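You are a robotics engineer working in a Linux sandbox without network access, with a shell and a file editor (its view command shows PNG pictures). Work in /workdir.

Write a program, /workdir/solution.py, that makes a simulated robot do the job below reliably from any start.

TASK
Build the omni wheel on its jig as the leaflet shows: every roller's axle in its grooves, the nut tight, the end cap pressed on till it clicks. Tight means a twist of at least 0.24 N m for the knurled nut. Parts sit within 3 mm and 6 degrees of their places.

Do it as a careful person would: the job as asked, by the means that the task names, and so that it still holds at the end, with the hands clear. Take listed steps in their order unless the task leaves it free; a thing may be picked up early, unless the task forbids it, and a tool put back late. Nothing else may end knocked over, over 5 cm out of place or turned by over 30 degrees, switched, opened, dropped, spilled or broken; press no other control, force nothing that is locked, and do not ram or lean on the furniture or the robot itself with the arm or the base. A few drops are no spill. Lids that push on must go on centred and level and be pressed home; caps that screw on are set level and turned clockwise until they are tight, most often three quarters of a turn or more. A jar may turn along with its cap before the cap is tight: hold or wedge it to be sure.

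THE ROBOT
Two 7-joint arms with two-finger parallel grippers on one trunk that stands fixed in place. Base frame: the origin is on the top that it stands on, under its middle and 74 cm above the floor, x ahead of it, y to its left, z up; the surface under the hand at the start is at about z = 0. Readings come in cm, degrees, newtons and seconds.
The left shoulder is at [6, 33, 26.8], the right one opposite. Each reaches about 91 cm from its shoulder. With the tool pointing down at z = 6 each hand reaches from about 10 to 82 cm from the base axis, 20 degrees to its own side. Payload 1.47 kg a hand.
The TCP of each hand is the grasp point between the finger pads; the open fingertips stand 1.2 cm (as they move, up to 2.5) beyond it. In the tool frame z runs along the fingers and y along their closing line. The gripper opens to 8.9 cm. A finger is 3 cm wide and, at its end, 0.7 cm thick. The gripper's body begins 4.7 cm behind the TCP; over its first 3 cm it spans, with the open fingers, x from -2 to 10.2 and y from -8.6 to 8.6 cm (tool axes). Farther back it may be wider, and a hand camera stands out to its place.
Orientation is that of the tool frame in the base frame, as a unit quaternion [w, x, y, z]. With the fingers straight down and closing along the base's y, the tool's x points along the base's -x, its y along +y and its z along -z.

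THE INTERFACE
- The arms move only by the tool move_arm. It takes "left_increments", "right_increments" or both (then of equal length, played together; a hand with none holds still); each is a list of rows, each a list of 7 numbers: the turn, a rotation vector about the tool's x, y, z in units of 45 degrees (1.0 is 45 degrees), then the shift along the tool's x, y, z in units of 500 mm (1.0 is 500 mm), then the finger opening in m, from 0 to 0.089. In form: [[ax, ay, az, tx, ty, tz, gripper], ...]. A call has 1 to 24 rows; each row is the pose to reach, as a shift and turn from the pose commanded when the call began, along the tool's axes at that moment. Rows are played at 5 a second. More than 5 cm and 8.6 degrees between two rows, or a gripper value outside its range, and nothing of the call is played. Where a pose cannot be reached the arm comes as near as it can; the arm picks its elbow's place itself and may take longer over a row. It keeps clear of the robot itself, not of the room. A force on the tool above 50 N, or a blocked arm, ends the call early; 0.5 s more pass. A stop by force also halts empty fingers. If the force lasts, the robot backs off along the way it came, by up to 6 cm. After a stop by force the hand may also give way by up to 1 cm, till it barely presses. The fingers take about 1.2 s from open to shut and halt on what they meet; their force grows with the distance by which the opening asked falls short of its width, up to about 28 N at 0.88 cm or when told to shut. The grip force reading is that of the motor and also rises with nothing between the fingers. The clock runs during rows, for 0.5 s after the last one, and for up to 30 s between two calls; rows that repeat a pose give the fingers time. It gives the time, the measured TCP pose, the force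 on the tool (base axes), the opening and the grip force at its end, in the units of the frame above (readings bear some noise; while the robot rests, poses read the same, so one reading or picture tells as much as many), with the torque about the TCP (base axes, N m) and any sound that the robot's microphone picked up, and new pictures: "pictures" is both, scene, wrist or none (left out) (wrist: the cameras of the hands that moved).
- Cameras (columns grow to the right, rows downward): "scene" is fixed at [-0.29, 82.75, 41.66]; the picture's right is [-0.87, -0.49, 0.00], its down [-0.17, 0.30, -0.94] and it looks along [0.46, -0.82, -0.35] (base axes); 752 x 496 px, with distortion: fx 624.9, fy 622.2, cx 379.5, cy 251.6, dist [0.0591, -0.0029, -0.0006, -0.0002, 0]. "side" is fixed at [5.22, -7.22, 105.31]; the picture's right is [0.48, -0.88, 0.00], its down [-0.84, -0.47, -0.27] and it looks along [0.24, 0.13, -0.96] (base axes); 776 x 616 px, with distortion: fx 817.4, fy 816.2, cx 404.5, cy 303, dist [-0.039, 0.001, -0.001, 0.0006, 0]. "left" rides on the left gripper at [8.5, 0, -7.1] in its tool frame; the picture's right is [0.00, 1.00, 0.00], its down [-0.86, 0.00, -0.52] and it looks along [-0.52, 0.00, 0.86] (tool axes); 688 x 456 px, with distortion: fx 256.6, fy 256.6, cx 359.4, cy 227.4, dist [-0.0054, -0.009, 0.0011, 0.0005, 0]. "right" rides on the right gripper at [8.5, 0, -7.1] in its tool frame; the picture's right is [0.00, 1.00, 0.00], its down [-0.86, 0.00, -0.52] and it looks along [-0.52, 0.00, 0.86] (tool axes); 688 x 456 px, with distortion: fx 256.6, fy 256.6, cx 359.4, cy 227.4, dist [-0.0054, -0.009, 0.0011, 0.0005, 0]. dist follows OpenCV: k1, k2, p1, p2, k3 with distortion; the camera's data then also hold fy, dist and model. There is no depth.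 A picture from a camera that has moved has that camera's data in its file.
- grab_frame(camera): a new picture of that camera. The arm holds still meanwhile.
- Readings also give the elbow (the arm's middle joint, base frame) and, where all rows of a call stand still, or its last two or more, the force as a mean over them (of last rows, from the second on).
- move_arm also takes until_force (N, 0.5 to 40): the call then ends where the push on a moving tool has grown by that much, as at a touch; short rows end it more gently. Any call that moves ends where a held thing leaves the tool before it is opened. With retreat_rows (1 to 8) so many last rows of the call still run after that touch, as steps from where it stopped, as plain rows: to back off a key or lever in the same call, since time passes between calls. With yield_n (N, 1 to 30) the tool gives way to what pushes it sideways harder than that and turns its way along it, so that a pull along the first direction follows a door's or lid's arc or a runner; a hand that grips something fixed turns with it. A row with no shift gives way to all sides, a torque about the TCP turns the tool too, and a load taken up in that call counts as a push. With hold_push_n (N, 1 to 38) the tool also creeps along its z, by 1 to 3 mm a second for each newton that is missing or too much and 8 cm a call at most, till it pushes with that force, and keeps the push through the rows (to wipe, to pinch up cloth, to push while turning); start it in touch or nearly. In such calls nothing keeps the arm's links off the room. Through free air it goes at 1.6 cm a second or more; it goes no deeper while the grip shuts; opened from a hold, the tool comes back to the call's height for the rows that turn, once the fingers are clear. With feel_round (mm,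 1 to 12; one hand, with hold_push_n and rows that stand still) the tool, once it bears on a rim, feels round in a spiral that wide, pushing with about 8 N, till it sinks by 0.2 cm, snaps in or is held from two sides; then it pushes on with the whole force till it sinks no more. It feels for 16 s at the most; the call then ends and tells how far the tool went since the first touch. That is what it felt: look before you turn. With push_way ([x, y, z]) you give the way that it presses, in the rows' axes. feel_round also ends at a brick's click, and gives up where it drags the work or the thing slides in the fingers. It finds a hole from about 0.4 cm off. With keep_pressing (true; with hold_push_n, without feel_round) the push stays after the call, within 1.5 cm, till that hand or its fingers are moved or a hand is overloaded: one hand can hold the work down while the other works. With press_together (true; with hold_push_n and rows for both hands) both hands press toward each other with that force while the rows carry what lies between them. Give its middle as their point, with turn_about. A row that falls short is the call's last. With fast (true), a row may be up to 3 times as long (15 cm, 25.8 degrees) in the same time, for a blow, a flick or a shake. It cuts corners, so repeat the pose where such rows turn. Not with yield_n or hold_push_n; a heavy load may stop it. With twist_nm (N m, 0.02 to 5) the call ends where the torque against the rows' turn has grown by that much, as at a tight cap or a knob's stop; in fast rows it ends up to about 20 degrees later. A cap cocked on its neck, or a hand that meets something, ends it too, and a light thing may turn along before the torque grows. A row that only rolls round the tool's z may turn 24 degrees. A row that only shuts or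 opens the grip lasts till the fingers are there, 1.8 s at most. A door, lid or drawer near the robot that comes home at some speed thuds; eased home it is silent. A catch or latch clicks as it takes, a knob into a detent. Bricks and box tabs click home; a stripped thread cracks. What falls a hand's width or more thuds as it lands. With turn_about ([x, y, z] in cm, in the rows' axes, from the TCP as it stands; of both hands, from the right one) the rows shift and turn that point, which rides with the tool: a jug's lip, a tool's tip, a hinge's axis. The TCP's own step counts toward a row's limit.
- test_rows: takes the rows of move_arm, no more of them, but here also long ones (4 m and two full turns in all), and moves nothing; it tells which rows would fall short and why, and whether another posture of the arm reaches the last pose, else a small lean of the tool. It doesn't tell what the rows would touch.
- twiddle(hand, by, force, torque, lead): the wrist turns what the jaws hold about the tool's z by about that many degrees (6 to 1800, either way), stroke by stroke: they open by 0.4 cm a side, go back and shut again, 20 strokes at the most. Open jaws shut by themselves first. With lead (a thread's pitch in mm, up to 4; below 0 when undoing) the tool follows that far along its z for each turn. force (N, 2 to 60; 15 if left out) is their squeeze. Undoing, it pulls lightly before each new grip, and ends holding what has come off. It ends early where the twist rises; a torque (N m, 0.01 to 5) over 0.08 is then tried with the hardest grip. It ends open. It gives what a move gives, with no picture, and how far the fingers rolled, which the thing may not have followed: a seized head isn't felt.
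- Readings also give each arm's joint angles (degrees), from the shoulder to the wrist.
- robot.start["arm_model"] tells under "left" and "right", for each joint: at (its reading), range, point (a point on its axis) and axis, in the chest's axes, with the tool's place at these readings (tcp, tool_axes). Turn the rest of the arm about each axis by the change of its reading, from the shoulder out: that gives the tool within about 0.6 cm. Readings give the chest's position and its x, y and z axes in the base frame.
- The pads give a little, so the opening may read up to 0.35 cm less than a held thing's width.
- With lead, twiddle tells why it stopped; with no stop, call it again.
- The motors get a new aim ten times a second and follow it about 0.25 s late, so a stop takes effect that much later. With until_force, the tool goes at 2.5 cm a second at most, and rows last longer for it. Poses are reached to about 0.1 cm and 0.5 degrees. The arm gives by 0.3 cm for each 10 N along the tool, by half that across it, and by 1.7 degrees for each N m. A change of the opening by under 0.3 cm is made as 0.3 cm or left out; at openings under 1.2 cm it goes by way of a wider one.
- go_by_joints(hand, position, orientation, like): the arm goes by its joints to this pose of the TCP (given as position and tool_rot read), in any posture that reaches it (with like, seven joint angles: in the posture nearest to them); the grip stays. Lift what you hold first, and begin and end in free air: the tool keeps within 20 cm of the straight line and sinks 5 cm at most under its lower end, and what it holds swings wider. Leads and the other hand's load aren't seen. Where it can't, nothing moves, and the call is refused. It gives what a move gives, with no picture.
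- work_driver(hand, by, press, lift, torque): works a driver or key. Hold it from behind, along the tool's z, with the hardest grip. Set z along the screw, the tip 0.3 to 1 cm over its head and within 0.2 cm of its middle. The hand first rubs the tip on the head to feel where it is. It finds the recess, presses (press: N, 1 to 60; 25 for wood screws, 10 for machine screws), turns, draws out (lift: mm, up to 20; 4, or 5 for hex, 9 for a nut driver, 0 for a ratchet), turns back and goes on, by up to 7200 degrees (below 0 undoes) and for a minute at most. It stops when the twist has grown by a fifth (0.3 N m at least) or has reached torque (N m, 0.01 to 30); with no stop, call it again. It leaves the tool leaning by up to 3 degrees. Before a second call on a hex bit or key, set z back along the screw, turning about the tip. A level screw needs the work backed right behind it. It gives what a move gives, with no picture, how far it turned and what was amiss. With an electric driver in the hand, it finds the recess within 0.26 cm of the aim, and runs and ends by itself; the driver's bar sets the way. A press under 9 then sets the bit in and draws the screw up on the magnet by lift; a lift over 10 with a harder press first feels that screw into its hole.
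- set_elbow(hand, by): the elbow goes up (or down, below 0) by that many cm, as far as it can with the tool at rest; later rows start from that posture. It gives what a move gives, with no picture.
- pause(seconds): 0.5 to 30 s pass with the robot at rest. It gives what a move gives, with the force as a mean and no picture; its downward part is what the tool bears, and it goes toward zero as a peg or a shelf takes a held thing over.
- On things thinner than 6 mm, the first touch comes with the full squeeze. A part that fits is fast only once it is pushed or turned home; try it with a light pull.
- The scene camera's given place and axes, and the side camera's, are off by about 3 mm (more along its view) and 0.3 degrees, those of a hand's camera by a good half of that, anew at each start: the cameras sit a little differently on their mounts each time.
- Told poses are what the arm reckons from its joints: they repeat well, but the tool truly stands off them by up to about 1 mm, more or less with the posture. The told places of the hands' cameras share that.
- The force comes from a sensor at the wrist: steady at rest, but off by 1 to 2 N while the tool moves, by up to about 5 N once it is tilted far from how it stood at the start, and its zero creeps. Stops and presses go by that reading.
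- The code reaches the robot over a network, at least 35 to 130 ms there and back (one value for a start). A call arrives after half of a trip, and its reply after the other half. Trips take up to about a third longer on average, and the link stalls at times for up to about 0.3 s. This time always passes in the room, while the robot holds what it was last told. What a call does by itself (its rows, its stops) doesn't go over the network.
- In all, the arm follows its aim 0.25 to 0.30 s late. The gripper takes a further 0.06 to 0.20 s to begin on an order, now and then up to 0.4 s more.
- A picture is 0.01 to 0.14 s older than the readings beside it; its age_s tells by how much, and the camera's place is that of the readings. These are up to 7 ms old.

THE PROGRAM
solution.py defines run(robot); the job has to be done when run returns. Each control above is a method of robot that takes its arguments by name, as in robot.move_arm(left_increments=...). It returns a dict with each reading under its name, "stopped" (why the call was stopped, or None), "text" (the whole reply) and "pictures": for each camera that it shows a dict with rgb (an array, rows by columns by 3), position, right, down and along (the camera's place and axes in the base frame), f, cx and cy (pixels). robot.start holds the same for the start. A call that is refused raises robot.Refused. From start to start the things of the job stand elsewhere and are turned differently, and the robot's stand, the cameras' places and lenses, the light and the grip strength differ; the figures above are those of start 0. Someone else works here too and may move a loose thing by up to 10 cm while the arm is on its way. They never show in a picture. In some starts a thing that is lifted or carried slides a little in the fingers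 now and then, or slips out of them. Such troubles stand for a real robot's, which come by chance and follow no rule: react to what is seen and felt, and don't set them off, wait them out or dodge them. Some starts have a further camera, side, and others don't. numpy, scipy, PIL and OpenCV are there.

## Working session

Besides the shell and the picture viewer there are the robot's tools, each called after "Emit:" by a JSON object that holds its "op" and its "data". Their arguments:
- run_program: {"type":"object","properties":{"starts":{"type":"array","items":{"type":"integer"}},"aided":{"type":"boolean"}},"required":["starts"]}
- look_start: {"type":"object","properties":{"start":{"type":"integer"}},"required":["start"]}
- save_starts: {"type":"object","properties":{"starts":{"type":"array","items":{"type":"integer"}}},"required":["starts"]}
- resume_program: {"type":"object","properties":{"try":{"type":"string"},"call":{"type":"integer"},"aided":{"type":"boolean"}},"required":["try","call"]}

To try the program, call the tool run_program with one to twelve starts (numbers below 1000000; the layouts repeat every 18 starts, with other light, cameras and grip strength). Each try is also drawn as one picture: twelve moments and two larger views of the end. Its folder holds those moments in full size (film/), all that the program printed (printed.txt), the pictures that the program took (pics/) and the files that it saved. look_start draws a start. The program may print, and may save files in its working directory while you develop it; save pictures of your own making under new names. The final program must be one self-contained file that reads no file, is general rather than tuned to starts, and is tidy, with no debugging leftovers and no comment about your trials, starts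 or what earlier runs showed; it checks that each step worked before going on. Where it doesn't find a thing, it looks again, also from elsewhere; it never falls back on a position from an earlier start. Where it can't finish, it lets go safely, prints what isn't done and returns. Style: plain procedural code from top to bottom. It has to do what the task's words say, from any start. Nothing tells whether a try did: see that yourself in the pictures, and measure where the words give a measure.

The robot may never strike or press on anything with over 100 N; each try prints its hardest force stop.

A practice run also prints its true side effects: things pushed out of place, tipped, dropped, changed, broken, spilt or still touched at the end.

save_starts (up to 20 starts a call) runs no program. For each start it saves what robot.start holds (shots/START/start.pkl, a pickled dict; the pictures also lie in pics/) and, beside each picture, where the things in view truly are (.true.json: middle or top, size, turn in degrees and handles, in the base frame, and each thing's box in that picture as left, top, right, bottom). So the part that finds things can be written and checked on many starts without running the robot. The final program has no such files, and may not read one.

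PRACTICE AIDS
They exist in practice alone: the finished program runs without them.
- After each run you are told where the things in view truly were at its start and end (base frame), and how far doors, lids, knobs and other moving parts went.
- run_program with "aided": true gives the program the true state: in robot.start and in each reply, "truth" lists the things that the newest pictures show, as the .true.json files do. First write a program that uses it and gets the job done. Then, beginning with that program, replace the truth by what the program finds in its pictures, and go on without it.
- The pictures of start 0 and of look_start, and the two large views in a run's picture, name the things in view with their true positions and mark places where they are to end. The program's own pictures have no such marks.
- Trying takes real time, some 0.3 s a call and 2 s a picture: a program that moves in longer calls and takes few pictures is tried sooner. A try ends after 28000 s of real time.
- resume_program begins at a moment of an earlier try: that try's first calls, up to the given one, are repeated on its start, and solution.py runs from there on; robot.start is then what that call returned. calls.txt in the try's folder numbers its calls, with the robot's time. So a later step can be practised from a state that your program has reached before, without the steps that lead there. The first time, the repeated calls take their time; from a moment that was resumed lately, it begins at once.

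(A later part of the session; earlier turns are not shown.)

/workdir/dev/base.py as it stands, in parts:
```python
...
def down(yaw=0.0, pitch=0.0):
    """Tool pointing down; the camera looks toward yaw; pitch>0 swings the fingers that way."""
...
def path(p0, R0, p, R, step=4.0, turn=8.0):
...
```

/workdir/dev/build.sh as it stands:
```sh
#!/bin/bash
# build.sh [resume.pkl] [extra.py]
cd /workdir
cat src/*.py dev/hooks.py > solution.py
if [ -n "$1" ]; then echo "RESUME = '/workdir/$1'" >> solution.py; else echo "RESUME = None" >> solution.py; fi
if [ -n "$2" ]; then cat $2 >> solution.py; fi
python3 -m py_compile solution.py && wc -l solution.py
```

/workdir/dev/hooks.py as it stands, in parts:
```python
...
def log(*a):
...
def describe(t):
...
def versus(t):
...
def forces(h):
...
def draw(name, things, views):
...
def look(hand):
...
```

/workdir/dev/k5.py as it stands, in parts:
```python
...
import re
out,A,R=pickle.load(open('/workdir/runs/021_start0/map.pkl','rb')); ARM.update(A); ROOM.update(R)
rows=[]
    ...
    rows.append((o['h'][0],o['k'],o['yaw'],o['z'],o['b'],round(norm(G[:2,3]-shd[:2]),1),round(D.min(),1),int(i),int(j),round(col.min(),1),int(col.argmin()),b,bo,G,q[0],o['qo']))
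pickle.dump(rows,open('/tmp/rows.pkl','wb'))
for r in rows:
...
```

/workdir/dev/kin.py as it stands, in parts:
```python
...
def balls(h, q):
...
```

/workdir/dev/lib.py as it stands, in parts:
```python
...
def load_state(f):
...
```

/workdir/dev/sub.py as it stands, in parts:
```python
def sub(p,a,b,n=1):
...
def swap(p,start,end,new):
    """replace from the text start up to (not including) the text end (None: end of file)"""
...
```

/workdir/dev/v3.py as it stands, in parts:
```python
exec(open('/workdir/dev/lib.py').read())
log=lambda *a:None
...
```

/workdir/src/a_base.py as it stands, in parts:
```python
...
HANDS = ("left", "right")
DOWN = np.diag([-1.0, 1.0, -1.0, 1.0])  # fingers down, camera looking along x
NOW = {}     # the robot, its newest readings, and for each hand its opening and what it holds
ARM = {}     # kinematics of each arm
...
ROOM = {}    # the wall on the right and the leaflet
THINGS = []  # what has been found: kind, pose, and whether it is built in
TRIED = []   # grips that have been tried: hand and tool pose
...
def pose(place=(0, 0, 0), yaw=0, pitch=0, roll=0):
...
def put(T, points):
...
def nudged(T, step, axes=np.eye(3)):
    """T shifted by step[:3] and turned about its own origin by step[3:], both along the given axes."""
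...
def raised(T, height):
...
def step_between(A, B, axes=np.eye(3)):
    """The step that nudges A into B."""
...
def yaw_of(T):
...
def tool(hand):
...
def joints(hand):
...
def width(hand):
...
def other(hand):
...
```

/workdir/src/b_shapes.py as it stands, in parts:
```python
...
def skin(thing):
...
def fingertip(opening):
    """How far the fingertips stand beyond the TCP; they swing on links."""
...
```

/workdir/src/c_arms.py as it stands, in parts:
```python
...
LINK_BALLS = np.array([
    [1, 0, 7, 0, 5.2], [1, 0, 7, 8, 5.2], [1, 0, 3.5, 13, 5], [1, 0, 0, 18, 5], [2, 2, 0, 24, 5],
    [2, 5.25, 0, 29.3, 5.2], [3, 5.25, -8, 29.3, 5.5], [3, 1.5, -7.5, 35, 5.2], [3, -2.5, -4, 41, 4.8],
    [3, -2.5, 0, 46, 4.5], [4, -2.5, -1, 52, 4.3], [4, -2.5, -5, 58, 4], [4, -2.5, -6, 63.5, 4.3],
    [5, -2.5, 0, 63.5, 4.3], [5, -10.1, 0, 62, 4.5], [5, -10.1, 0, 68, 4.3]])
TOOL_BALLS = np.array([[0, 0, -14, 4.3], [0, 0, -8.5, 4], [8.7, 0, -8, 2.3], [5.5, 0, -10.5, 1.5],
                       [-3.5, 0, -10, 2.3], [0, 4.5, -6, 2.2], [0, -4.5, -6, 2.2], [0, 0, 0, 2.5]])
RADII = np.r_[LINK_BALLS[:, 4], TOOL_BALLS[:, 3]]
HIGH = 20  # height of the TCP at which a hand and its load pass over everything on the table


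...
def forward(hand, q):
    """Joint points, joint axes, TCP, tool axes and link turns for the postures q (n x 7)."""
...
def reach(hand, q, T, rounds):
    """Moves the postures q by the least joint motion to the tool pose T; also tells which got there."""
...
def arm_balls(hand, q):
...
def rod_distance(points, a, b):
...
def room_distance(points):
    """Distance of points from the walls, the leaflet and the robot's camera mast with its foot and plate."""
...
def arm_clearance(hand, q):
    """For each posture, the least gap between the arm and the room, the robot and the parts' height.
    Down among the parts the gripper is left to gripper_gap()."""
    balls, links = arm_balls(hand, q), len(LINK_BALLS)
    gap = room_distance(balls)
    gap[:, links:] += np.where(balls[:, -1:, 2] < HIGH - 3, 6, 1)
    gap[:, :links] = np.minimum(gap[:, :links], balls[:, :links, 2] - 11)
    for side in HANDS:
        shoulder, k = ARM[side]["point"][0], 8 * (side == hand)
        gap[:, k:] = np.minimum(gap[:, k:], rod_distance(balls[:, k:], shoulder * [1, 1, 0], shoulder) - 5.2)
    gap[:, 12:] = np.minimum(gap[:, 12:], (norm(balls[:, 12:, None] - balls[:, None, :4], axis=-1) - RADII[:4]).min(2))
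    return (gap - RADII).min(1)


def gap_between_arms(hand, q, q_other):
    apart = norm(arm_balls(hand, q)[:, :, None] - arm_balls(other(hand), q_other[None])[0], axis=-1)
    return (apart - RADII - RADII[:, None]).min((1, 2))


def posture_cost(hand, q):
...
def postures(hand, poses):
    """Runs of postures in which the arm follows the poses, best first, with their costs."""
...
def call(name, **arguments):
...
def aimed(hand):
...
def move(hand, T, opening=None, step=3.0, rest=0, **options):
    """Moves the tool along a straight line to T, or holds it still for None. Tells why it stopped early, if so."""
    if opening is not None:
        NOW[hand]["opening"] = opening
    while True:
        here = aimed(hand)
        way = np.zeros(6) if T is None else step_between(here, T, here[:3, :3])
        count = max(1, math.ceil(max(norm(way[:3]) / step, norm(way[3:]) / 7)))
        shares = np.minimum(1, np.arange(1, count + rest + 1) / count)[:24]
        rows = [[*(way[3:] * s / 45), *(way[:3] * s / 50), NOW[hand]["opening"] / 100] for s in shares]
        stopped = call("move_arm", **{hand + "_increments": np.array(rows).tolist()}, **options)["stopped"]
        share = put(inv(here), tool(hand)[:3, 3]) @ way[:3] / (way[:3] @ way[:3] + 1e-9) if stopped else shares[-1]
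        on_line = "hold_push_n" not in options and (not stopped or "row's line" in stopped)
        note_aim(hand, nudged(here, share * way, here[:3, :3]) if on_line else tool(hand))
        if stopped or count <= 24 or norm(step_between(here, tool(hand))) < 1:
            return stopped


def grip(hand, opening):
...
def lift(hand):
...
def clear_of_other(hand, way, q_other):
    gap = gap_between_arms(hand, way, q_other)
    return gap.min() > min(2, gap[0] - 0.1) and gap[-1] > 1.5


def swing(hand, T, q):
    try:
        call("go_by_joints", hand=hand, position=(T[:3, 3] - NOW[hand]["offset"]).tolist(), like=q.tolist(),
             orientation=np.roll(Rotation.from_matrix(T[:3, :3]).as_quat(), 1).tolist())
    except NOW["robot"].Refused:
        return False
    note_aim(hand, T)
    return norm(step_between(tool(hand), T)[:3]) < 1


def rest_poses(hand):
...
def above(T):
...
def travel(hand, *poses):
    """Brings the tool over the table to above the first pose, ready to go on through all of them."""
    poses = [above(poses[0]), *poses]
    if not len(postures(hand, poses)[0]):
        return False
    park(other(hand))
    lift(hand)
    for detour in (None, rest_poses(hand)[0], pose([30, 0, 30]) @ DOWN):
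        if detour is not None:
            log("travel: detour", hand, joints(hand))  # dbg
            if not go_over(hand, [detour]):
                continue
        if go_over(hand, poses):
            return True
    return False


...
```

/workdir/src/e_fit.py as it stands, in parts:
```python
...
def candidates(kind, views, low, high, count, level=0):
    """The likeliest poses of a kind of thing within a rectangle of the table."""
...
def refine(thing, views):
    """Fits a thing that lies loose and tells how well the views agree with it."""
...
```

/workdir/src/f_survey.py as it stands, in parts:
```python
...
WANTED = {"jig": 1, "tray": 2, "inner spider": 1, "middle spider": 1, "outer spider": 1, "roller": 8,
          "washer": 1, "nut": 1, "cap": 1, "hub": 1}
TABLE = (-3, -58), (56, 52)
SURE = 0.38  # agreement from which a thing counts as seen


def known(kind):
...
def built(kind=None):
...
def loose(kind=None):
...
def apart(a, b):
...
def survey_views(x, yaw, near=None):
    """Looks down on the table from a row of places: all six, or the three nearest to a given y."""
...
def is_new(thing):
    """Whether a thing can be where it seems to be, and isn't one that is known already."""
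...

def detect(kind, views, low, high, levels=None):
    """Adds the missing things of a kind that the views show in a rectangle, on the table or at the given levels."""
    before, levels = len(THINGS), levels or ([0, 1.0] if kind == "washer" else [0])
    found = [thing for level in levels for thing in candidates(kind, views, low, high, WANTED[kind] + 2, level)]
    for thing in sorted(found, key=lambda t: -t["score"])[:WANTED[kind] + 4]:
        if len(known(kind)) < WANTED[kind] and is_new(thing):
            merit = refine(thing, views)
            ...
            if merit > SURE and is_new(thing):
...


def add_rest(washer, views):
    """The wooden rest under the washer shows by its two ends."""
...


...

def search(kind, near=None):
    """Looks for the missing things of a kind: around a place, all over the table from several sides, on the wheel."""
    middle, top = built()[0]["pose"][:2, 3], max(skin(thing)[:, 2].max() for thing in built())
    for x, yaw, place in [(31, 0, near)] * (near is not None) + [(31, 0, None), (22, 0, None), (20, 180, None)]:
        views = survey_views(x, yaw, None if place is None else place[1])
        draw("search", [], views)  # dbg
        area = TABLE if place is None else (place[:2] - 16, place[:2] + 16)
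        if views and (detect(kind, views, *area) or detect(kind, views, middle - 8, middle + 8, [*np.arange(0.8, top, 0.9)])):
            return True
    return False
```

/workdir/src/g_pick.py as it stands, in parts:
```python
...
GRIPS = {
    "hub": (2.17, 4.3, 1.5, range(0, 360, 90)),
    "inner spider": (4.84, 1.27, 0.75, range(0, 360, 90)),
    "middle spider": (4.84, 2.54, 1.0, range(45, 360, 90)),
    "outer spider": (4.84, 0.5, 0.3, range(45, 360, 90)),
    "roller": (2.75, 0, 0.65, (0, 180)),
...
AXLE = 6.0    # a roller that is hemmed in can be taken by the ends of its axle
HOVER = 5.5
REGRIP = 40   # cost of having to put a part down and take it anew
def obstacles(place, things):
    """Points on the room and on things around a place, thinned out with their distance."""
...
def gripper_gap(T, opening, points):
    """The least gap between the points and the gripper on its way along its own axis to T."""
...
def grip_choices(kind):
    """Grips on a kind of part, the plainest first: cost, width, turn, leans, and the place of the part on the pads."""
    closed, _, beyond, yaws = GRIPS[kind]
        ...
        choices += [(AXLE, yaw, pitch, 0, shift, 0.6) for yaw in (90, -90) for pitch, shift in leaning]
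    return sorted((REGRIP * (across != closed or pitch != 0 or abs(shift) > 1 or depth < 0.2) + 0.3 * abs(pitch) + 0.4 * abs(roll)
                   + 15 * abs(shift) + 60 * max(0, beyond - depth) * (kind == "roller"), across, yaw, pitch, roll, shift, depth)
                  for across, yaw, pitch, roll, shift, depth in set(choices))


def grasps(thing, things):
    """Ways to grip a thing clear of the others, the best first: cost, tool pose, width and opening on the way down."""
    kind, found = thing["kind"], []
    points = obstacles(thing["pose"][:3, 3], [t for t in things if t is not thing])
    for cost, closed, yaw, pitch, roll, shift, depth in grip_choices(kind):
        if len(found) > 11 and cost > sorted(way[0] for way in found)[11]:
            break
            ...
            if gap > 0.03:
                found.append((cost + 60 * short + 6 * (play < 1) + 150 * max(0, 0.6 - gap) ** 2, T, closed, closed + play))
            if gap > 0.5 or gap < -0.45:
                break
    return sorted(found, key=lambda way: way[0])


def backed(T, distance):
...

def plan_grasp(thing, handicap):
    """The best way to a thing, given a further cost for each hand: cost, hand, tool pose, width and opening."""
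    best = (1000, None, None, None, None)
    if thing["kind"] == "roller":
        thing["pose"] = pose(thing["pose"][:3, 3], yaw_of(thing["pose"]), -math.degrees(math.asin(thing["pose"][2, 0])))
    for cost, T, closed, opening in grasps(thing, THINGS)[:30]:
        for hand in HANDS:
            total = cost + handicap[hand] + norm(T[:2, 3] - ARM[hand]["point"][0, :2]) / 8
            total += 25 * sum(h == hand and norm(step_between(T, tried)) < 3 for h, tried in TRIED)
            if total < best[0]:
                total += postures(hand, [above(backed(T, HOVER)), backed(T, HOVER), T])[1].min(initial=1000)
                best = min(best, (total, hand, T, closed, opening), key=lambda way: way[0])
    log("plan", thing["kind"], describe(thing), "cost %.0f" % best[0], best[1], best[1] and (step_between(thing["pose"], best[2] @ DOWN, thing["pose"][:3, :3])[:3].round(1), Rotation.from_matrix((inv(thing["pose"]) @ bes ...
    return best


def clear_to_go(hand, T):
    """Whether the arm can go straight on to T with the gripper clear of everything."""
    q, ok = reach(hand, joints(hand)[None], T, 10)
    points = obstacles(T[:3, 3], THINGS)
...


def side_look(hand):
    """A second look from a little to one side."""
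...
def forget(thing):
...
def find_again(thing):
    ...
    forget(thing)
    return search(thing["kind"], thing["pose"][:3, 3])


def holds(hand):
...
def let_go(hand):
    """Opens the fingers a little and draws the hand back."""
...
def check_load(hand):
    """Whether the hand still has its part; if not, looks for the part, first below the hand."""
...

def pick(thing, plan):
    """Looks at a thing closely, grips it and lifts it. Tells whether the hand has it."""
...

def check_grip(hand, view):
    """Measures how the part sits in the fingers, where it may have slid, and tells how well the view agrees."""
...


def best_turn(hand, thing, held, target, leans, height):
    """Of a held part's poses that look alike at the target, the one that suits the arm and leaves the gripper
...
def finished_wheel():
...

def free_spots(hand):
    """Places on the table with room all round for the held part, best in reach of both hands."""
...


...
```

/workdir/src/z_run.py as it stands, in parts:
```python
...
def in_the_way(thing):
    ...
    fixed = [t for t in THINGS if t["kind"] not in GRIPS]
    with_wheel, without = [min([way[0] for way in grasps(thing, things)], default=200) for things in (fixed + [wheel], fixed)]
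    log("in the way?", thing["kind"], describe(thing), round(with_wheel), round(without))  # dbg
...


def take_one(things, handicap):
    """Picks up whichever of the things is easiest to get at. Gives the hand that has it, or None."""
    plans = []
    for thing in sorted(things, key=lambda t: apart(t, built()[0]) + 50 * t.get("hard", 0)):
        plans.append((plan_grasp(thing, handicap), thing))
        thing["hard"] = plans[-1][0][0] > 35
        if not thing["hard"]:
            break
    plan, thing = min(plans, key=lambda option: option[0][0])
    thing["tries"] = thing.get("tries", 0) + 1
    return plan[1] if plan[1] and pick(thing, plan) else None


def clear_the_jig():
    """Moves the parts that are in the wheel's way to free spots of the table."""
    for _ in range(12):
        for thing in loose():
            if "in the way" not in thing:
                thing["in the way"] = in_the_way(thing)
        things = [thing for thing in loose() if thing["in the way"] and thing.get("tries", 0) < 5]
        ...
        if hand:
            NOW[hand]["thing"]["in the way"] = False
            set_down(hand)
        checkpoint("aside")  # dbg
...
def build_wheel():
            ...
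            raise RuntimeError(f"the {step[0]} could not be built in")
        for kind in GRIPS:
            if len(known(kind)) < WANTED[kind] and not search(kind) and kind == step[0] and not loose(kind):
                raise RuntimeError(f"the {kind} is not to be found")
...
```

```bash
cd /workdir/dev && cat > k6.py <<'E'
from lib import *
import collections
out,A,R=pickle.load(open('/workdir/runs/021_start0/map.pkl','rb')); ARM.update(A); ROOM.update(R)
rows=pickle.load(open('/tmp/rows.pkl','rb'))
d=collections.defaultdict(list)
for r in rows: d[r[7],r[8]].append(float(r[6]))
for k,v in sorted(d.items()): print(k,len(v),min(v),np.median(v),max(v))
# distance of tool axis / camera / finger bar from the other's shoulder point
print()
for r in rows:
    if r[6]>3.4:
        h={'l':'left','r':'right'}[r[0]]; G=r[13]; sh=ARM[other(h)]['point'][0]
        pts=forward(other(h),r[15][None])[0][0]
        print(r[:9], 'shoulder in tool',put(inv(G),sh).round(1), 'ball0',put(inv(G),r[12][0]).round(1))
E
python3 k6.py | head -50; cd ..; python3 - <<'E'
import sys; sys.path.insert(0,'/workdir/dev')
from lib import *
v,th,tr=load_state('017_start40/d431_pick.pkl')
b=arm_balls('left',joints('left')[None])[0]; bo=arm_balls('right',joints('right')[None])[0]
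D=norm(b[:,None]-bo,axis=-1)-RADII[:,None]-RADII
print(D.min(),np.unravel_index(D.argmin(),D.shape),joints('right'),tool('left')[:3,3],put(inv(tool('left')),ARM['right']['point'][0]))
E
```

```text
(13, 0) 2 2.4 2.9 3.4
(14, 0) 27 0.8 1.2 2.0
(14, 1) 8 1.1 1.2 1.2
(14, 18) 3 6.0 6.0 6.5
(15, 1) 15 1.0 1.7 2.8
(15, 18) 2 5.7 5.7 5.7
(16, 0) 29 1.1 2.3 8.0
(18, 0) 24 0.1 1.6 7.6
(18, 1) 2 1.1 1.7 2.3
(19, 0) 1 0.9 0.9 0.9
(20, 0) 13 1.2 2.9 5.2
(20, 1) 3 1.9 2.6 2.7
(21, 0) 14 1.3 3.25 6.8
(21, 1) 1 2.9 2.9 2.9
(22, 0) 14 2.2 3.25 6.8
(22, 1) 1 2.9 2.9 2.9

('l', 0, 0, 20, 70, np.float64(22.0), np.float64(3.5), 22, 0) shoulder in tool [  7.5 -20.7  -6.8] ball0 [  4.  -14.6  -6.8]
('l', 0, 135, 20, 70, np.float64(21.4), np.float64(3.5), 21, 0) shoulder in tool [ 9.1 19.4 -6.8] ball0 [ 7.3 12.6 -6.8]
('l', 0, 180, 20, 70, np.float64(22.1), np.float64(3.6), 21, 0) shoulder in tool [-7.5 20.8 -6.8] ball0 [-4.  14.7 -6.8]
('l', 0, 315, 20, 70, np.float64(21.4), np.float64(3.5), 22, 0) shoulder in tool [ -9.1 -19.4  -6.8] ball0 [ -7.3 -12.6  -6.8]
('l', 1, 0, 20, 70, np.float64(22.1), np.float64(3.9), 22, 0) shoulder in tool [  7.5 -20.8  -6.8] ball0 [  3.1 -15.4  -6.8]
('l', 1, 180, 20, 70, np.float64(22.3), np.float64(4.1), 21, 0) shoulder in tool [-7.6 21.  -6.8] ball0 [-3.1 15.6 -6.8]
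('r', 0, 45, 11, 35, np.float64(15.5), np.float64(6.0), 14, 18) shoulder in tool [  2.7  15.2 -15.8] ball0 [  9.6  14.5 -15.8]
('r', 0, 45, 20, 35, np.float64(15.9), np.float64(5.7), 15, 18) shoulder in tool [ 2.7 15.6 -6.8] ball0 [ 9.7 14.9 -6.8]
('r', 0, 90, 20, 35, np.float64(13.7), np.float64(4.0), 21, 0) shoulder in tool [-7.9 11.2 -6.8] ball0 [-2.4 15.6 -6.8]
('r', 0, 135, 11, 35, np.float64(12.7), np.float64(5.5), 16, 0) shoulder in tool [-12.5   2.2 -15.8] ball0 [-11.8   9.2 -15.8]
('r', 0, 135, 20, 35, np.float64(12.6), np.float64(5.2), 20, 0) shoulder in tool [-12.4   2.2  -6.8] ball0 [-11.7   9.1  -6.8]
('r', 0, 180, 11, 35, np.float64(12.1), np.float64(4.9), 20, 0) shoulder in tool [ -9.9  -6.9 -15.8] ball0 [-14.3  -1.5 -15.8]
('r', 0, 225, 11, 35, np.float64(15.4), np.float64(6.0), 14, 18) shoulder in tool [ -2.7 -15.1 -15.8] ball0 [ -9.6 -14.4 -15.8]
('r', 0, 225, 20, 35, np.float64(15.9), np.float64(5.7), 15, 18) shoulder in tool [ -2.7 -15.6  -6.8] ball0 [ -9.7 -14.9  -6.8]
('r', 0, 270, 11, 70, np.float64(17.1), np.float64(5.4), 16, 0) shoulder in tool [ 16.1  -5.8 -15.8] ball0 [ 10.6 -10.2 -15.8]
('r', 0, 270, 20, 35, np.float64(13.7), np.float64(4.0), 22, 0) shoulder in tool [  7.9 -11.2  -6.8] ball0 [  2.4 -15.6  -6.8]
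('r', 0, 315, 11, 35, np.float64(17.9), np.float64(6.5), 14, 18) shoulder in tool [ 17.6  -3.1 -15.8] ball0 [ 16.9 -10.1 -15.8]
('r', 0, 315, 20, 35, np.float64(17.9), np.float64(5.5), 18, 0) shoulder in tool [17.6 -3.1 -6.8] ball0 [ 16.9 -10.1  -6.8]
('r', 1, 45, 11, 35, np.float64(15.5), np.float64(8.0), 16, 0) shoulder in tool [  2.7  15.2 -15.8] ball0 [  9.6  14.5 -15.8]
('r', 1, 45, 20, 35, np.float64(15.9), np.float64(6.8), 21, 0) shoulder in tool [ 2.7 15.6 -6.8] ball0 [ 9.7 14.9 -6.8]
('r', 1, 90, 20, 35, np.float64(13.7), np.float64(4.0), 21, 0) shoulder in tool [-7.9 11.2 -6.8] ball0 [-2.4 15.6 -6.8]
('r', 1, 135, 11, 35, np.float64(12.7), np.float64(5.5), 16, 0) shoulder in tool [-12.5   2.2 -15.8] ball0 [-11.7   9.1 -15.8]
('r', 1, 135, 20, 35, np.float64(12.6), np.float64(5.1), 20, 0) shoulder in tool [-12.4   2.2  -6.8] ball0 [-11.6   9.1  -6.8]
('r', 1, 180, 11, 35, np.float64(12.1), np.float64(4.8), 20, 0) shoulder in tool [ -9.9  -6.9 -15.8] ball0 [-14.3  -1.5 -15.8]
('r', 1, 225, 11, 35, np.float64(15.4), np.float64(7.9), 16, 0) shoulder in tool [ -2.7 -15.1 -15.8] ball0 [ -9.6 -14.4 -15.8]
('r', 1, 225, 20, 35, np.float64(15.9), np.float64(6.8), 22, 0) shoulder in tool [ -2.7 -15.6  -6.8] ball0 [ -9.7 -14.9  -6.8]
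('r', 1, 270, 11, 70, np.float64(17.1), np.float64(5.3), 16, 0) shoulder in tool [ 16.1  -5.8 -15.8] ball0 [ 10.6 -10.2 -15.8]
('r', 1, 270, 20, 35, np.float64(13.7), np.float64(4.0), 22, 0) shoulder in tool [  7.9 -11.2  -6.8] ball0 [  2.4 -15.6  -6.8]
('r', 1, 315, 11, 35, np.float64(17.9), np.float64(7.6), 18, 0) shoulder in tool [ 17.6  -3.1 -15.8] ball0 [ 16.9 -10.  -15.8]
('r', 1, 315, 20, 35, np.float64(17.9), np.float64(5.5), 18, 0) shoulder in tool [17.6 -3.1 -6.8] ball0 [ 16.9 -10.   -6.8]
5.9668195056765745 (np.int64(22), np.int64(0)) [  25.7  -46.3   -4.1   92.   -16.7   96.  -165.6] [ 18.91 -31.1   19.85] [-11.51  -6.17  -6.93]
```

```bash
cd /workdir/dev && cat > k6.py <<'E'
from lib import *
import collections
out,A,R=pickle.load(open('/workdir/runs/021_start0/map.pkl','rb')); ARM.update(A); ROOM.update(R)
rows=pickle.load(open('/tmp/rows.pkl','rb'))
d=collections.defaultdict(list)
for r in rows:
    if r[6]<r[9]: d[r[0],r[3],'arm',r[7]].append(float(r[6]))
    else: d[r[0],r[3],'col',r[10]].append(float(r[9]))
for k,v in sorted(d.items()): print(k,len(v),min(v),np.median(v).round(1),max(v),end=' | ')
E
python3 k6.py; grep -h "meet the" ../runs/017_start37/log.txt | cut -c1-200; python3 ev.py 017_start37 | head -30
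```

```text
('l', 3, 'arm', 13) 1 2.4 2.4 2.4 | ('l', 3, 'arm', 14) 31 1.0 1.2 2.0 | ('l', 3, 'col', 18) 1 3.0 3.0 3.0 | ('l', 11, 'arm', 15) 15 1.0 1.7 2.8 | ('l', 11, 'arm', 16) 13 1.1 1.8 2.6 | ('l', 11, 'arm', 18) 2 1.2 1.2 1.2 | ('l', 11, 'arm', 19) 1 0.9 0.9 0.9 | ('l', 11, 'col', 18) 1 1.3 1.3 1.3 | ('l', 20, 'arm', 18) 8 0.4 1.7 2.7 | ('l', 20, 'arm', 20) 8 1.8 2.3 2.9 | ('l', 20, 'arm', 21) 8 2.1 3.2 4.1 | ('l', 20, 'arm', 22) 8 2.2 3.2 3.9 | ('r', 3, 'arm', 14) 4 0.8 0.8 0.9 | ('r', 11, 'arm', 16) 4 1.2 1.2 1.4 | ('r', 11, 'col', 18) 8 0.5 1.4 1.9 | ('r', 11, 'col', 20) 4 1.7 1.8 1.9 | ('r', 11, 'col', 21) 4 3.1 3.5 3.7 | ('r', 11, 'col', 22) 6 2.3 3.1 3.6 | ('r', 20, 'arm', 18) 6 0.1 0.8 1.6 | ('r', 20, 'arm', 20) 2 1.2 1.2 1.3 | ('r', 20, 'arm', 21) 4 1.3 2.0 2.7 | ('r', 20, 'arm', 22) 4 2.6 2.7 2.7 | ('r', 20, 'col', 18) 4 1.3 1.6 2.0 | ('r', 20, 'col', 20) 4 1.8 2.0 2.2 | ('r', 20, 'col', 21) 4 2.9 3.5 4.1 | ('r', 20, 'col', 22) 4 2.9 3.5 4.1 | [306 t510 r515]       move_arm stopped=None | right hand out of reach, approached as far as the arm can: row 2 (row 2: the arm would meet the other arm; short by 0.9 cm and 0.0 degrees)
[361 t588 r592]       move_arm stopped=None | right hand out of reach, approached as far as the arm can: row 3 (row 3: the arm would meet the other arm; short by 0.6 cm and 0.0 degrees)
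== 017_start37
114 wiggle to 1.48 F [-1.7, 0.8, 5.3] M [0.05, 0.03, 0.0] w 2.18
117 feel to 0.25 F [0.9, -0.2, 1.3] M [-0.02, 0.1, -0.1] w 2.18
126 REFUSED go_by_joints it found no way there; nothing moved
130 travel: detour left [48.8 -8.3 0.3 132.1 -3.8 51.1 -128.2]
306 move_arm stopped=None | right hand out of reach, approached as far as the arm can: row 2 (row 2: the arm would meet the other arm; short by 0.9 cm and 0.0 degrees)
361 move_arm stopped=None | right hand out of reach, approached as far as the arm can: row 3 (row 3: the arm would meet the other arm; short by 0.6 cm and 0.0 degrees)
515 move_arm stopped=stopped in row 4 (left hand): it sank and bears again, or is held from two sides; the commanded pose is now the measured one | the left tool went since the first touch: 
   repeats: {'REFUSEDgo_by_jointsitf': 23, 'travel:detourleft[]': 2}
```

```bash
cd /workdir && cat dev/sub.py && cp -r src /tmp/src_bak3 && cat > /tmp/e.py <<'E'
import sys; sys.path.insert(0,'/workdir/dev')
from sub import *
sub('c_', '''RADII = np.r_[LINK_BALLS[:, 4], TOOL_BALLS[:, 3]]
''','''RADII = np.r_[LINK_BALLS[:, 4], TOOL_BALLS[:, 3]]
BERTH = np.r_[np.full(len(RADII) - 3, 2.4), 3.9, 3.9, 2.4]  # what the robot keeps between these and its other arm
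''')
sub('c_', '''        gap[:, k:] = np.minimum(gap[:, k:], rod_distance(balls[:, k:], shoulder * [1, 1, 0], shoulder) - 5.2)
''','''        column = rod_distance(balls, shoulder * [1, 1, 0], shoulder) - 5.2 - BERTH * (side != hand)
        gap[:, k:] = np.minimum(gap, column)[:, k:]
''')
sub('c_', '''    return (apart - RADII - RADII[:, None]).min((1, 2))''','''    return (apart - RADII - RADII[:, None] - np.maximum(BERTH, BERTH[:, None])).min((1, 2))''')
sub('c_', '''    return gap.min() > min(2, gap[0] - 0.1) and gap[-1] > 1.5''','''    return gap.min() > min(0.5, gap[0] - 0.1) and gap[-1] > 0.5''')
sub('c_', '''        stopped = call("move_arm", **{hand + "_increments": np.array(rows).tolist()}, **options)["stopped"]
''','''        reply = call("move_arm", **{hand + "_increments": np.array(rows).tolist()}, **options)
        stopped = reply["stopped"] or ("out of reach" if "out of reach" in reply["text"] else None)
''')
sub('c_', '''def swing(hand, T, q):
    try:
''','''def swing(hand, T, q):
    if NOW[hand]["thing"] and not holds(hand):
        return False
    try:
''')
sub('c_', '''    for detour in (None, rest_poses(hand)[0], pose([30, 0, 30]) @ DOWN):
        if detour is not None:
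''','''    for detour in (None, rest_poses(hand)[0], pose([30, 0, 30]) @ DOWN):
        if NOW[hand]["thing"] and not holds(hand):
            break
        if detour is not None:
''')
swap('f_', 'def detect(', 'def add_rest', '''def detect(kind, views, low, high, levels=None, least=CLEAR):
    """Adds the missing things of a kind that the views show in a rectangle, on the table or at the given levels."""
    before, levels = len(THINGS), levels or ([0, 1.0] if kind == "washer" else [0])
    found = [thing for level in levels for thing in candidates(kind, views, low, high, WANTED[kind] + 2, level)]
    for thing in sorted(found, key=lambda t: -t["score"])[:WANTED[kind] + 4]:
        if len(known(kind)) < WANTED[kind] and is_new(thing):
            merit = refine(thing, views)
            log("detect", kind, describe(thing), "score %.2f merit %.2f" % (thing["score"], merit))  # dbg
            if merit > SURE and merit * thing["score"] > least and is_new(thing):
                THINGS.append(thing)
    return len(THINGS) > before


''')
sub('f_', '''SURE = 0.38  # agreement from which a thing counts as seen
''','''SURE = 0.38   # agreement from which a thing counts as seen
CLEAR = 0.48  # agreement times score from which a find needs no look from elsewhere
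''')
s=open('/workdir/src/f_survey.py').read()
s=s[:s.index('def search(')]+'''def search(kind, near=None):
    """Looks for the missing things of a kind on the table and on the wheel: from near a place, then from all sides."""
    middle, top, seen = built()[0]["pose"][:2, 3], max(skin(thing)[:, 2].max() for thing in built()), []
    areas = [(*TABLE, None), (middle - 8, middle + 8, [*np.arange(0.8, top, 0.9)])]
    for x, yaw, y in [(31, 0, near)] * (near is not None) + [(31, 0, None), (22, 0, None), (20, 180, None)]:
        views = survey_views(x, yaw, y)
        draw("search", [], views)  # dbg
        seen += views
        if views and any(detect(kind, views, *area) for area in areas):
            return True
    return bool(seen) and any(detect(kind, seen, *area, least=0) for area in areas[::-1])


'''
open('/workdir/src/f_survey.py','w').write(s)
sub('g_', 'return search(thing["kind"], thing["pose"][:3, 3])','return search(thing["kind"], thing["pose"][1, 3])')
sub('g_', '''    return sorted((REGRIP * (across != closed or pitch != 0 or abs(shift) > 1 or depth < 0.2) + 0.3 * abs(pitch) + 0.4 * abs(roll)
                   + 15 * abs(shift) + 60 * max(0, beyond - depth) * (kind == "roller"), across, yaw, pitch, roll, shift, depth)
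                  for across, yaw, pitch, roll, shift, depth in set(choices))
''','''    for across, yaw, pitch, roll, shift, depth in set(choices):
        poor = across != closed or pitch != 0 or abs(shift) > 1 or depth < 0.2
        cost = 0.3 * abs(pitch) + 0.4 * abs(roll) + 15 * abs(shift) + 60 * max(0, beyond - depth) * (kind == "roller")
        yield cost + REGRIP * poor + 15 * (across == AXLE), poor, across, yaw, pitch, roll, shift, depth
''')
sub('g_', '''"""Grips on a kind of part, the plainest first: cost, width, turn, leans, and the place of the part on the pads."""''',
 '''"""Grips on a kind of part: cost, whether it only serves to shift the part, width, turn, leans and place on the pads."""''')
sub('g_', '''"""Ways to grip a thing clear of the others, the best first: cost, tool pose, width and opening on the way down."""''','''"""Ways to grip a thing clear of the others, the best first."""''')
sub('g_', '''    for cost, closed, yaw, pitch, roll, shift, depth in grip_choices(kind):
        if len(found) > 11 and cost > sorted(way[0] for way in found)[11]:''','''    for cost, poor, closed, yaw, pitch, roll, shift, depth in sorted(grip_choices(kind)):
        if len(found) > 11 and cost > sorted(way["cost"] for way in found)[11]:''')
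sub('g_', '''                found.append((cost + 60 * short + 6 * (play < 1) + 150 * max(0, 0.6 - gap) ** 2, T, closed, closed + play))
''','''                found.append({"cost": cost + 60 * short + 6 * (play < 1) + 150 * max(0, 0.6 - gap) ** 2,
                              "tool": T, "closed": closed, "opening": closed + play, "poor": poor})
''')
sub('g_', '''    return sorted(found, key=lambda way: way[0])
''','''    return sorted(found, key=lambda way: way["cost"])
''')
swap('g_', 'def plan_grasp(', 'def clear_to_go', '''def plan_grasp(thing, handicap):
    """The best grip on a thing and the hand for it, given a further cost for each hand."""
    best = {"cost": 1000, "hand": None, "thing": thing}
    if thing["kind"] == "roller":
        thing["pose"] = pose(thing["pose"][:3, 3], yaw_of(thing["pose"]), -math.degrees(math.asin(thing["pose"][2, 0])))
    for way, hand in itertools.product(grasps(thing, THINGS)[:30], HANDS):
        T = way["tool"]
        cost = way["cost"] + handicap[hand] + norm(T[:2, 3] - ARM[hand]["point"][0, :2]) / 8
        for step in [step_between(T, tried) for side, tried in TRIED if side == hand]:
            cost += 20 * (norm(step) < 3) + 8 * (norm(step[:3]) < 2)
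        if cost < best["cost"]:
            cost += postures(hand, [above(backed(T, HOVER)), backed(T, HOVER), T])[1].min(initial=1000)
        if cost < best["cost"]:
            best.update(way, cost=cost, hand=hand)
    log("plan", thing["kind"], describe(thing), "cost %.0f" % best["cost"], best["hand"], best["hand"] and (step_between(thing["pose"], best["tool"] @ DOWN, thing["pose"][:3, :3])[:3].round(1), Rotation.from_matrix((inv(thing["pose"]) @ best["tool"] @ DOWN)[:3, :3]).as_euler("ZYX", degrees=True).round(), round(best["opening"], 2), "POOR" * best["poor"]))  # dbg
    return best


''')
swap('g_', 'def pick(', 'def check_grip', '''def pick(plan):
    """Looks at a thing closely and grips it. Tells whether the hand has it."""
    thing, hand, T, closed = plan["thing"], plan["hand"], plan["tool"], plan["closed"]
    before, grasp = thing["pose"], inv(thing["pose"]) @ T
    if not travel(hand, backed(T, HOVER), T) or move(hand, backed(T, HOVER), plan["opening"]):
        TRIED.append((hand, T))
        return False
    views = side_look(hand) if thing["kind"] in ("roller", "hub") else []
    if views:
        move(hand, backed(T, HOVER))
    views.append(look(hand))
    was = describe(thing)  # dbg
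    merit = refine(thing, views)
    log("pick", was, "->", describe(thing), "merit %.2f" % merit, versus(thing))  # dbg
    draw("pick", [thing], views)  # dbg
    if merit < SURE:
        find_again(thing)
        return False
    change = step_between(before, thing["pose"])
    if norm(change[:3]) > 0.6 or abs(change[5]) > 16:
        return False
    T = thing["pose"] @ grasp
    TRIED.append((hand, T))
    if move(hand, backed(T, 2.5)) or (move(hand, T, step=0.3, until_force=5) and norm((tool(hand) - T)[:3, 3]) > 0.3):
        log("NOTE not reached", step_between(T, tool(hand)), forces(hand))  # dbg
        move(hand, backed(aimed(hand), 3), step=1)
        return False
    grip(hand, max(1.25, closed - 1.1))
    log("gripped", forces(hand), NOW["reply"][hand + "_gripper_force"], step_between(T, tool(hand)))  # dbg
    reached = nudged(T, step_between(T, tool(hand), T[:3, :3]) * [1, 0, 1, 0, 1, 0], T[:3, :3])
    NOW[hand].update(thing=thing, held=inv(reached) @ thing["pose"], closed=closed, origin=thing["pose"])
    if not holds(hand):
        log("NOTE bad grip")  # dbg
        let_go(hand)
    return holds(hand)


def lift_out(hand):
    """Lifts the part that has just been gripped. Tells whether the hand still has it."""
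    thing = NOW[hand]["thing"]
    move(hand, backed(aimed(hand), 3), step=1)
    if room_distance(skin(thing) * [1, 1, 0] + [0, 0, 9.7]).min() < 1 and thing["pose"][0, 3] < 20:
        move(hand, nudged(aimed(hand), [4, 0, 1]), step=1)  # out from under the plate on the mast
    lift(hand)
    return check_load(hand)


''')
s=open('/workdir/src/g_pick.py').read()
s=s[:s.index('def free_spots(')]+'''def free_spots(hand, near):
    """Places on the table with room all round for the held part, best near a point and in reach of both hands."""
    thing = NOW[hand]["thing"]
    spots = np.mgrid[14:54:1.0, -44:44:1.0, 8:9].reshape(3, -1).T
    points = np.vstack([skin(t)[::7, :2] for t in [*THINGS, finished_wheel()] if t is not thing])
    room = np.minimum(cKDTree(points).query(spots[:, :2])[0], room_distance(spots) - 4)
    room -= 6.2 if "spider" in thing["kind"] else 3.2
    cost = 15 * np.maximum(0, 2 - room) ** 2 + 1000 * (room < 0.3) + norm(spots[:, :2] - near, axis=1) / 4
    cost += 3 * np.maximum(0, 14.5 - norm(spots[:, :2] - finished_wheel()["pose"][:2, 3], axis=1)) ** 2
    for side in HANDS:
        far = norm(spots[:, :2] - ARM[side]["point"][0, :2], axis=1)
        cost += ((far < 28) | (far > 62)) * (1000 if side == hand else REGRIP)
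    found = []
    for spot in spots[np.argsort(cost)[:(cost < 1000).sum()]] * [1, 1, 0]:
        if len(found) < 14 and all(norm(spot - earlier) > 4 for earlier in found):
            found.append(spot)
    return [spot + [0, 0, 1.39 * (thing["kind"] == "roller")] for spot in found]


def put_down(hand, target):
    T = target @ inv(NOW[hand]["held"])
    if not move(hand, raised(T, 0.6), step=0.4, until_force=5):
        move(hand, raised(T, -0.5), step=0.08, until_force=3)
    log("  set down", step_between(target, tool(hand) @ NOW[hand]["held"]), forces(hand))  # dbg
    NOW[hand]["thing"].update({"pose": target, "tries": 0, "hard": False, "in the way": False})
    let_go(hand)


def low_way(hand, target):
    """Tool poses that take the gripped part straight to the target, just over what lies between, or None."""
    thing, start = NOW[hand]["thing"], aimed(hand)
    step = step_between(start, target @ inv(NOW[hand]["held"]))
    way = [nudged(start, share * step) for share in np.linspace(0, 1, 2 + int(norm(step[:3])))]
    points = np.vstack([obstacles(T[:3, 3], [t for t in THINGS if t is not thing]) for T in way[::-4] + way[:1]])
    swept = np.vstack([put(T @ inv(start), skin(thing)[:300]) for T in way])
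    under = (cKDTree(swept[:, :2]).query(points[:, :2])[0] < 0.8) & (points[:, 2] < 8)
    least = points[under, 2].max(initial=0) - swept[:, 2].min() + 0.6
    for height in np.arange(max(least, 0.6), 4.5):
        lifted, q = [raised(T, height) for T in way], joints(hand)[None]
        for T in lifted:
            q, ok = reach(hand, q, T, 5)
            if not (ok[0] and posture_cost(hand, q)[0] < 1000 and clear_of_other(hand, q, joints(other(hand)))):
                return None
            if gripper_gap(T, width(hand), points) < 0.4:
                break
        else:
            return lifted
    return None


def shift_aside(hand):
    """Carries a part that has a poor grip low over the table to a free spot. Tells whether the hand is rid of it."""
    thing = NOW[hand]["thing"]
    for spot in free_spots(hand, thing["pose"][:2, 3]):
        target = pose(spot, yaw_of(thing["pose"]))
        way = low_way(hand, target)
        log("  low way", spot, way and round(way[0][2, 3] - aimed(hand)[2, 3], 1))  # dbg
        if way:
            stopped = move(hand, way[0], step=0.5) or move(hand, way[-1], step=0.5, until_force=6)
            if check_load(hand) and not stopped:
                put_down(hand, target)
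            break
    return not holds(hand)


def set_down(hand):
    """Puts the held part down on a free spot of the table, or else back where it came from."""
    thing, state = NOW[hand]["thing"], NOW[hand]
    for place in [pose(spot, yaw) for spot in free_spots(hand, [30, 0]) for yaw in (0, 90)] + [None]:
        cost, _, turn = (0, 0, None) if place is None else best_turn(hand, thing, state["held"], place, [0], 0)
        target = state["origin"] if place is None else place @ turn
        log("  spot", target[:3, 3], "cost %.0f" % cost)  # dbg
        if not holds(hand) or (cost < 60 and travel(hand, target @ inv(state["held"]))):
            break
    else:
        target = pose(tool(hand)[:3, 3] * [1, 1, 0]) @ pose([0, 0, state["origin"][2, 3]])
    if holds(hand):
        move(hand, raised(target @ inv(state["held"]), 4.5), until_force=8)
    if check_load(hand):
        view = look(hand)
        check_grip(hand, view)
        draw("aside", [thing], [view])  # dbg
        put_down(hand, target)


'''
open('/workdir/src/g_pick.py','w').write(s)
sub('z_', 'min([way[0] for way in grasps(thing, things)], default=200)', 'min([way["cost"] for way in grasps(thing, things)], default=200)')
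swap('z_', 'def take_one(', 'def clear_the_jig', '''def take_one(things, handicap):
    """Picks up whichever of the things is easiest to get at. Gives the hand that has it, or None."""
    plans = []
    for thing in sorted(things, key=lambda t: apart(t, built()[0]) + 50 * t.get("hard", 0)):
        plans.append(plan_grasp(thing, handicap))
        thing["hard"] = plans[-1]["cost"] > 35
        if not thing["hard"]:
            break
    plan = min(plans, key=lambda option: option["cost"])
    thing, hand = plan["thing"], plan["hand"]
    thing["tries"] = thing.get("tries", 0) + 1
    if not hand and thing["tries"] == 1:
        find_again(thing)
    if not hand or not pick(plan) or (plan["poor"] and shift_aside(hand)):
        return None
    return hand if lift_out(hand) else None


''')
sub('z_', '''            NOW[hand]["thing"]["in the way"] = False
''','')
E
python3 /tmp/e.py && dev/build.sh runs/017_start42/c389.pkl
```

```text
def sub(p,a,b,n=1):
    p='/workdir/src/'+p
    import glob
    p=glob.glob(p+'*')[0]
    s=open(p).read(); assert s.count(a)>=1,(p,a); open(p,'w').write(s.replace(a,b) if n==0 else s.replace(a,b,n))
def swap(p,start,end,new):
    """replace from the text start up to (not including) the text end (None: end of file)"""
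    import glob
    p=glob.glob('/workdir/src/'+p+'*')[0]
    s=open(p).read(); i=s.index(start); j=len(s) if end is None else s.index(end,i+1)
    open(p,'w').write(s[:i]+new+s[j:])
1643 solution.py
```

```bash
cd /workdir && cat > /tmp/e.py <<'E'
import sys; sys.path.insert(0,'/workdir/dev')
from sub import *
sub('z_','''    if not hand and thing["tries"] == 1:
        find_again(thing)
''','')
sub('z_','''        for kind in GRIPS:
            if len(known(kind)) < WANTED''','''        for thing in loose(step[0]) if attempts[step] % 5 == 0 else []:
            forget(thing)
        for kind in GRIPS:
            if len(known(kind)) < WANTED''')
E
python3 /tmp/e.py && dev/build.sh runs/017_start42/c389.pkl
```

```text
1643 solution.py
```

Emit:
{"op": "resume_program", "data": {"try": "017_start42", "call": 389, "aided": true}}

```text
start 42: the program ran to its end; ended at 1104 s after 154 calls; force stops 0; side effects: none; picture: runs/022_start42/film.png
truly, at the start (base frame, cm): drive hub middle [41.3, -7.1, 4.5], turned 114.0 degrees; inner spider middle [10.4, -18.4, 0.8], turned -94.0 degrees; middle spider middle [36.2, -20.0, 1.5], turned -110.0 degrees; outer spider middle [32.7, -45.6, 0.5], turned -10.0 degrees; clamp washer middle [44.8, 13.5, 1.2], turned -78.0 degrees; roller middle [12.0, -4.5, 1.4], turned 140.0 degrees; roller middle [24.5, 18.3, 2.0], turned -90.0 degrees; roller middle [36.8, 1.4, 1.4], turned -15.0 degrees; roller middle [25.5, -9.0, 2.2], turned 95.0 degrees; roller middle [33.2, 23.7, 2.0], turned -87.0 degrees; roller middle [14.4, 17.8, 1.4], turned -78.0 degrees; roller middle [33.6, 14.5, 2.0], turned -87.0 degrees; roller middle [14.5, 3.0, 1.4], turned -66.0 degrees; knurled nut middle [42.4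, -0.3, 0.7], turned -176.0 degrees; end cap middle [30.7, 2.8, 0.8], turned -69.0 degrees; washer rest middle [44.8, 13.5, 0.9], turned -78.0 degrees
truly, at the end (base frame, cm): drive hub middle [29.0, -4.5, 7.3], turned 85.0 degrees; inner spider middle [29.0, -4.5, 4.2], turned -96.0 degrees; middle spider middle [29.0, -4.5, 6.5], turned -96.0 degrees; outer spider middle [29.0, -4.5, 8.4], turned -96.0 degrees; clamp washer middle [29.1, -4.5, 9.1], turned 80.0 degrees; roller middle [32.8, -1.5, 7.8], turned -141.0 degrees; roller middle [25.9, -0.7, 7.8], turned -51.0 degrees; roller middle [29.5, 0.3, 4.9], turned -96.0 degrees; roller middle [28.5, -9.3, 4.9], turned 83.0 degrees; roller middle [32.0, -8.3, 7.8], turned -52.0 degrees; roller middle [25.2, -7.5, 7.8], turned -141.0 degrees; roller middle [33.8, -5.0, 4.9], turned -6.0 degrees; roller middle [24.2, -4.0, 4.9], turned -7.0 degrees; knurled nut middle [29.0, -4.5, 10.0], turned 146.0 degrees; end cap middle [29.0, -4.5, 11.8], turned -75.0 degrees; roller holder middle [33.5, 16.8, 1.1], turned -87.0 degrees
The wheel is built.
```

```bash
cd /workdir && python3 dev/ev.py 022_start42 389 445 | cut -c1-200 | head -40; python3 dev/ev.py '022_*'
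```

```text
== 022_start42
389 [('jig', '(29.02 -4.43 0.00 y-1.3 t0.0)'), ('tray', '(24.48 16.05 0.00 y90.1 t0.0)'), ('tray', '(33.45 16.82 0.00 y92.6 t0.0)'), ('outer spider', '(32.76 -45.59 -0.00 y79.8 t0.0)'), ('ro
389 turn in seat left roller 7 cost 22 gap 0.13
389 turn in seat right roller 7 cost 22 gap 0.13
389 plan roller (11.95 -4.47 1.22 y49.9 t2.4) cost 73 left (([0. , -0.4, 1.4]), ([90., -15., 0.]), 7.6, 'POOR')
396 pick (11.95 -4.47 1.22 y49.9 t2.4) -> (11.96 -4.47 1.30 y48.5 t1.7) merit 0.65 | true-est [0.04 -0.03 0.1] dyaw 1.5 tilt 0
399 gripped F [-1.0, -1.0, 0.7] M [0.15, -0.16, -0.02] w 5.93 24.1 [0.02 -0.02 0.06 0.17 0.08 0.07]
399 low way [16. 4. 1.39] 3.6
402 set down [0.04 -0.04 1.23 -0.4 -0.01 -0.39] F [-0.2, -1.8, 1.2] M [0.07, -0.23, -0.07] w 5.93
405 turn in seat left roller 7 cost 21 gap 0.13
405 turn in seat right roller 7 cost 22 gap 0.13
405 plan roller (16.00 4.00 1.39 y48.5 t0.0) cost 7 left (([0. , 0. , 1.8]), ([0., 0., 0.]), 4.35, '')
412 pick (16.00 4.00 1.39 y48.5 t0.0) -> (15.90 3.75 1.23 y50.6 t-6.2) merit 0.72 | true-est [-0. -0.15 0.17] dyaw 0.4 tilt 5
415 gripped F [-0.9, -0.8, 0.8] M [0.12, -0.16, 0.01] w 2.76 26.6 [0.02 -0.02 -0.01 0.21 0.09 -0.32]
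417 turn in seat left roller 7 cost 23 gap 0.11
420 grip [0. 0.06 -0.02 -0.01 -1.46 -1.22] merit 0.53 0 | true-est [0.13 -0.04 0.15] dyaw 0.6 tilt 16
420 wheel [-0.06 -0.03 -0.43] top [-0.04 0.02 -1.5] | true-est [0.03 -0.08 -0.03] dyaw 0.5 tilt 0
423 grip [-0. 0.01 -0. -0. -0.31 0.07] merit 0.64 0 | true-est [0.2 -0.12 0.09] dyaw 0.5 tilt 15
423 wheel [-0.05 -0.02 0.06] top [-0.05 -0.02 0.13] | true-est [0.07 -0.06 -0.03] dyaw 0.4 tilt 0
425 miss [0.05 0.05 -0.03 -0.08 -0.03 0.04]
426 lowered to 0.78 True F [-2.3, 0.0, 1.9] M [0.02, -0.19, 0.04] w 2.76
427 grip [0.01 -0.01 -0.01 -0. 0.01 -0.04] merit 0.49 0 | true-est [0.21 -0.12 0.03] dyaw 0.5 tilt 15
428 push to -0.12 F [-2.2, 1.2, 5.3] M [0.1, -0.11, -0.05] w 2.76
429 lowered to -0.14 False F [-2.6, 1.8, 7.0] M [0.11, -0.08, -0.08] w 2.76
431 aim left [-0.01 0.03 -0.18 0.02 -0.05 0.42]
432 aim left [-0.08 -0.04 -0.25 0.02 -0.05 0.42]
435 wheel [0.02 -0.01 -0.4] top [0.02 -0. -0.71] | true-est [0.05 -0.06 -0.03] dyaw 0.1 tilt 0
435 placed [-0.04 0. 0.02 -0. 0.95 1.61] merit 0.60 | true-est [-0.04 0.01 -0.01] dyaw -0.5 tilt 15
435 turn in seat left outer spider 0 cost 14 gap 0.16
435 turn in seat right outer spider 0 cost 17 gap 0.16
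435 plan outer spider (32.76 -45.59 -0.00 y79.8 t0.0) cost 9 right (([-0. , -0. , 2.5]), ([-135., 0., 0.]), 6.44, '')
440 pick (32.76 -45.59 -0.00 y79.8 t0.0) -> (32.82 -45.66 0.00 y79.8 t0.0) merit 0.90 | true-est [-0.12 0.06 0.06] dyaw 0.2 tilt 0
443 gripped F [-0.3, 0.2, 1.0] M [-0.06, -0.05, -0.01] w 4.76 27.4 [-0.03 0.02 0.02 0.15 0.05 0.05]
445 turn in seat right outer spider 0 cost 16 gap 0.16
   repeats: {}
== 022_start42
402 set down [0.04 -0.04 1.23 -0.4 -0.01 -0.39] F [-0.2, -1.8, 1.2] M [0.07, -0.23, -0.07] w 5.93
499 grip [0.05 0.05 0.02 -0.03 0.37 -0.7] merit 0.42 0 | true-est [0.08 -0.02 -0.04] dyaw 0.3 tilt 0
502 grip [0. 0.04 0.01 0.29 0.97 0.36] merit 0.46 0 | true-est [0.09 -0.06 0.04] dyaw 0.2 tilt 0
536 move_arm stopped=stopped in row 4 (right hand): it sank and bears again, or is held from two sides; the commanded pose is now the measured one | the right tool went since the first touch
   repeats: {}
```

```bash
cd /workdir && grep "^\[40[0-5] " runs/022_start42/log.txt | cut -c1-220 | head -8; python3 - <<'E'
import sys; sys.path.insert(0,'/workdir/dev')
from lib import *
v,th,tr=load_state('022_start42/d396_pick.pkl')
t=[x for x in THINGS if x['kind']=='roller' and not x.get('built')][0]
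T=t['pose']@pose([0,0,0],90,-15,0)@DOWN@pose([0,0,0.6-fingertip(6)])
for z in (0,0.6,1.2,2,3.6):
    G=nudged(T,[16-t['pose'][0,3],4-t['pose'][1,3],z])
    pts=obstacles(G[:3,3],[x for x in THINGS if x is not t])
    print(z,gripper_gap(G,5.93,pts), put(G,[8.5,0,-7.1]))
E
```

```text
[402 t687 r491]       move_arm stopped=stopped in row 8 (left hand): the force on the tool changed by as much as was asked; the commanded pose now lies on the row's line, as far along as the tool got | stopped in row 8 (
[402 t687 r491]   set down [ 0.04 -0.04  1.23 -0.4  -0.01 -0.39] F [-0.2, -1.8, 1.2] M [0.07, -0.23, -0.07] w 5.93
[405 t691 r499] checkpoint step11
[405 t691 r499]   turn in seat left roller 7 cost 21 gap 0.13
[405 t691 r500]   turn in seat right roller 7 cost 22 gap 0.13
[405 t691 r500] plan roller (16.00 4.00 1.39 y48.5 t0.0) cost 7 left (array([0. , 0. , 1.8]), array([0., 0., 0.]), 4.35, '')
0 -1.5879423141479494 [23.69 -3.05  7.38]
0.6 -1.5943393799476326 [23.69 -3.05  7.98]
1.2 -1.0471229553222656 [23.69 -3.05  8.58]
2 -0.8089656829833984 [23.69 -3.05  9.38]
3.6 0.5180160623518117 [23.69 -3.05 10.98]
```

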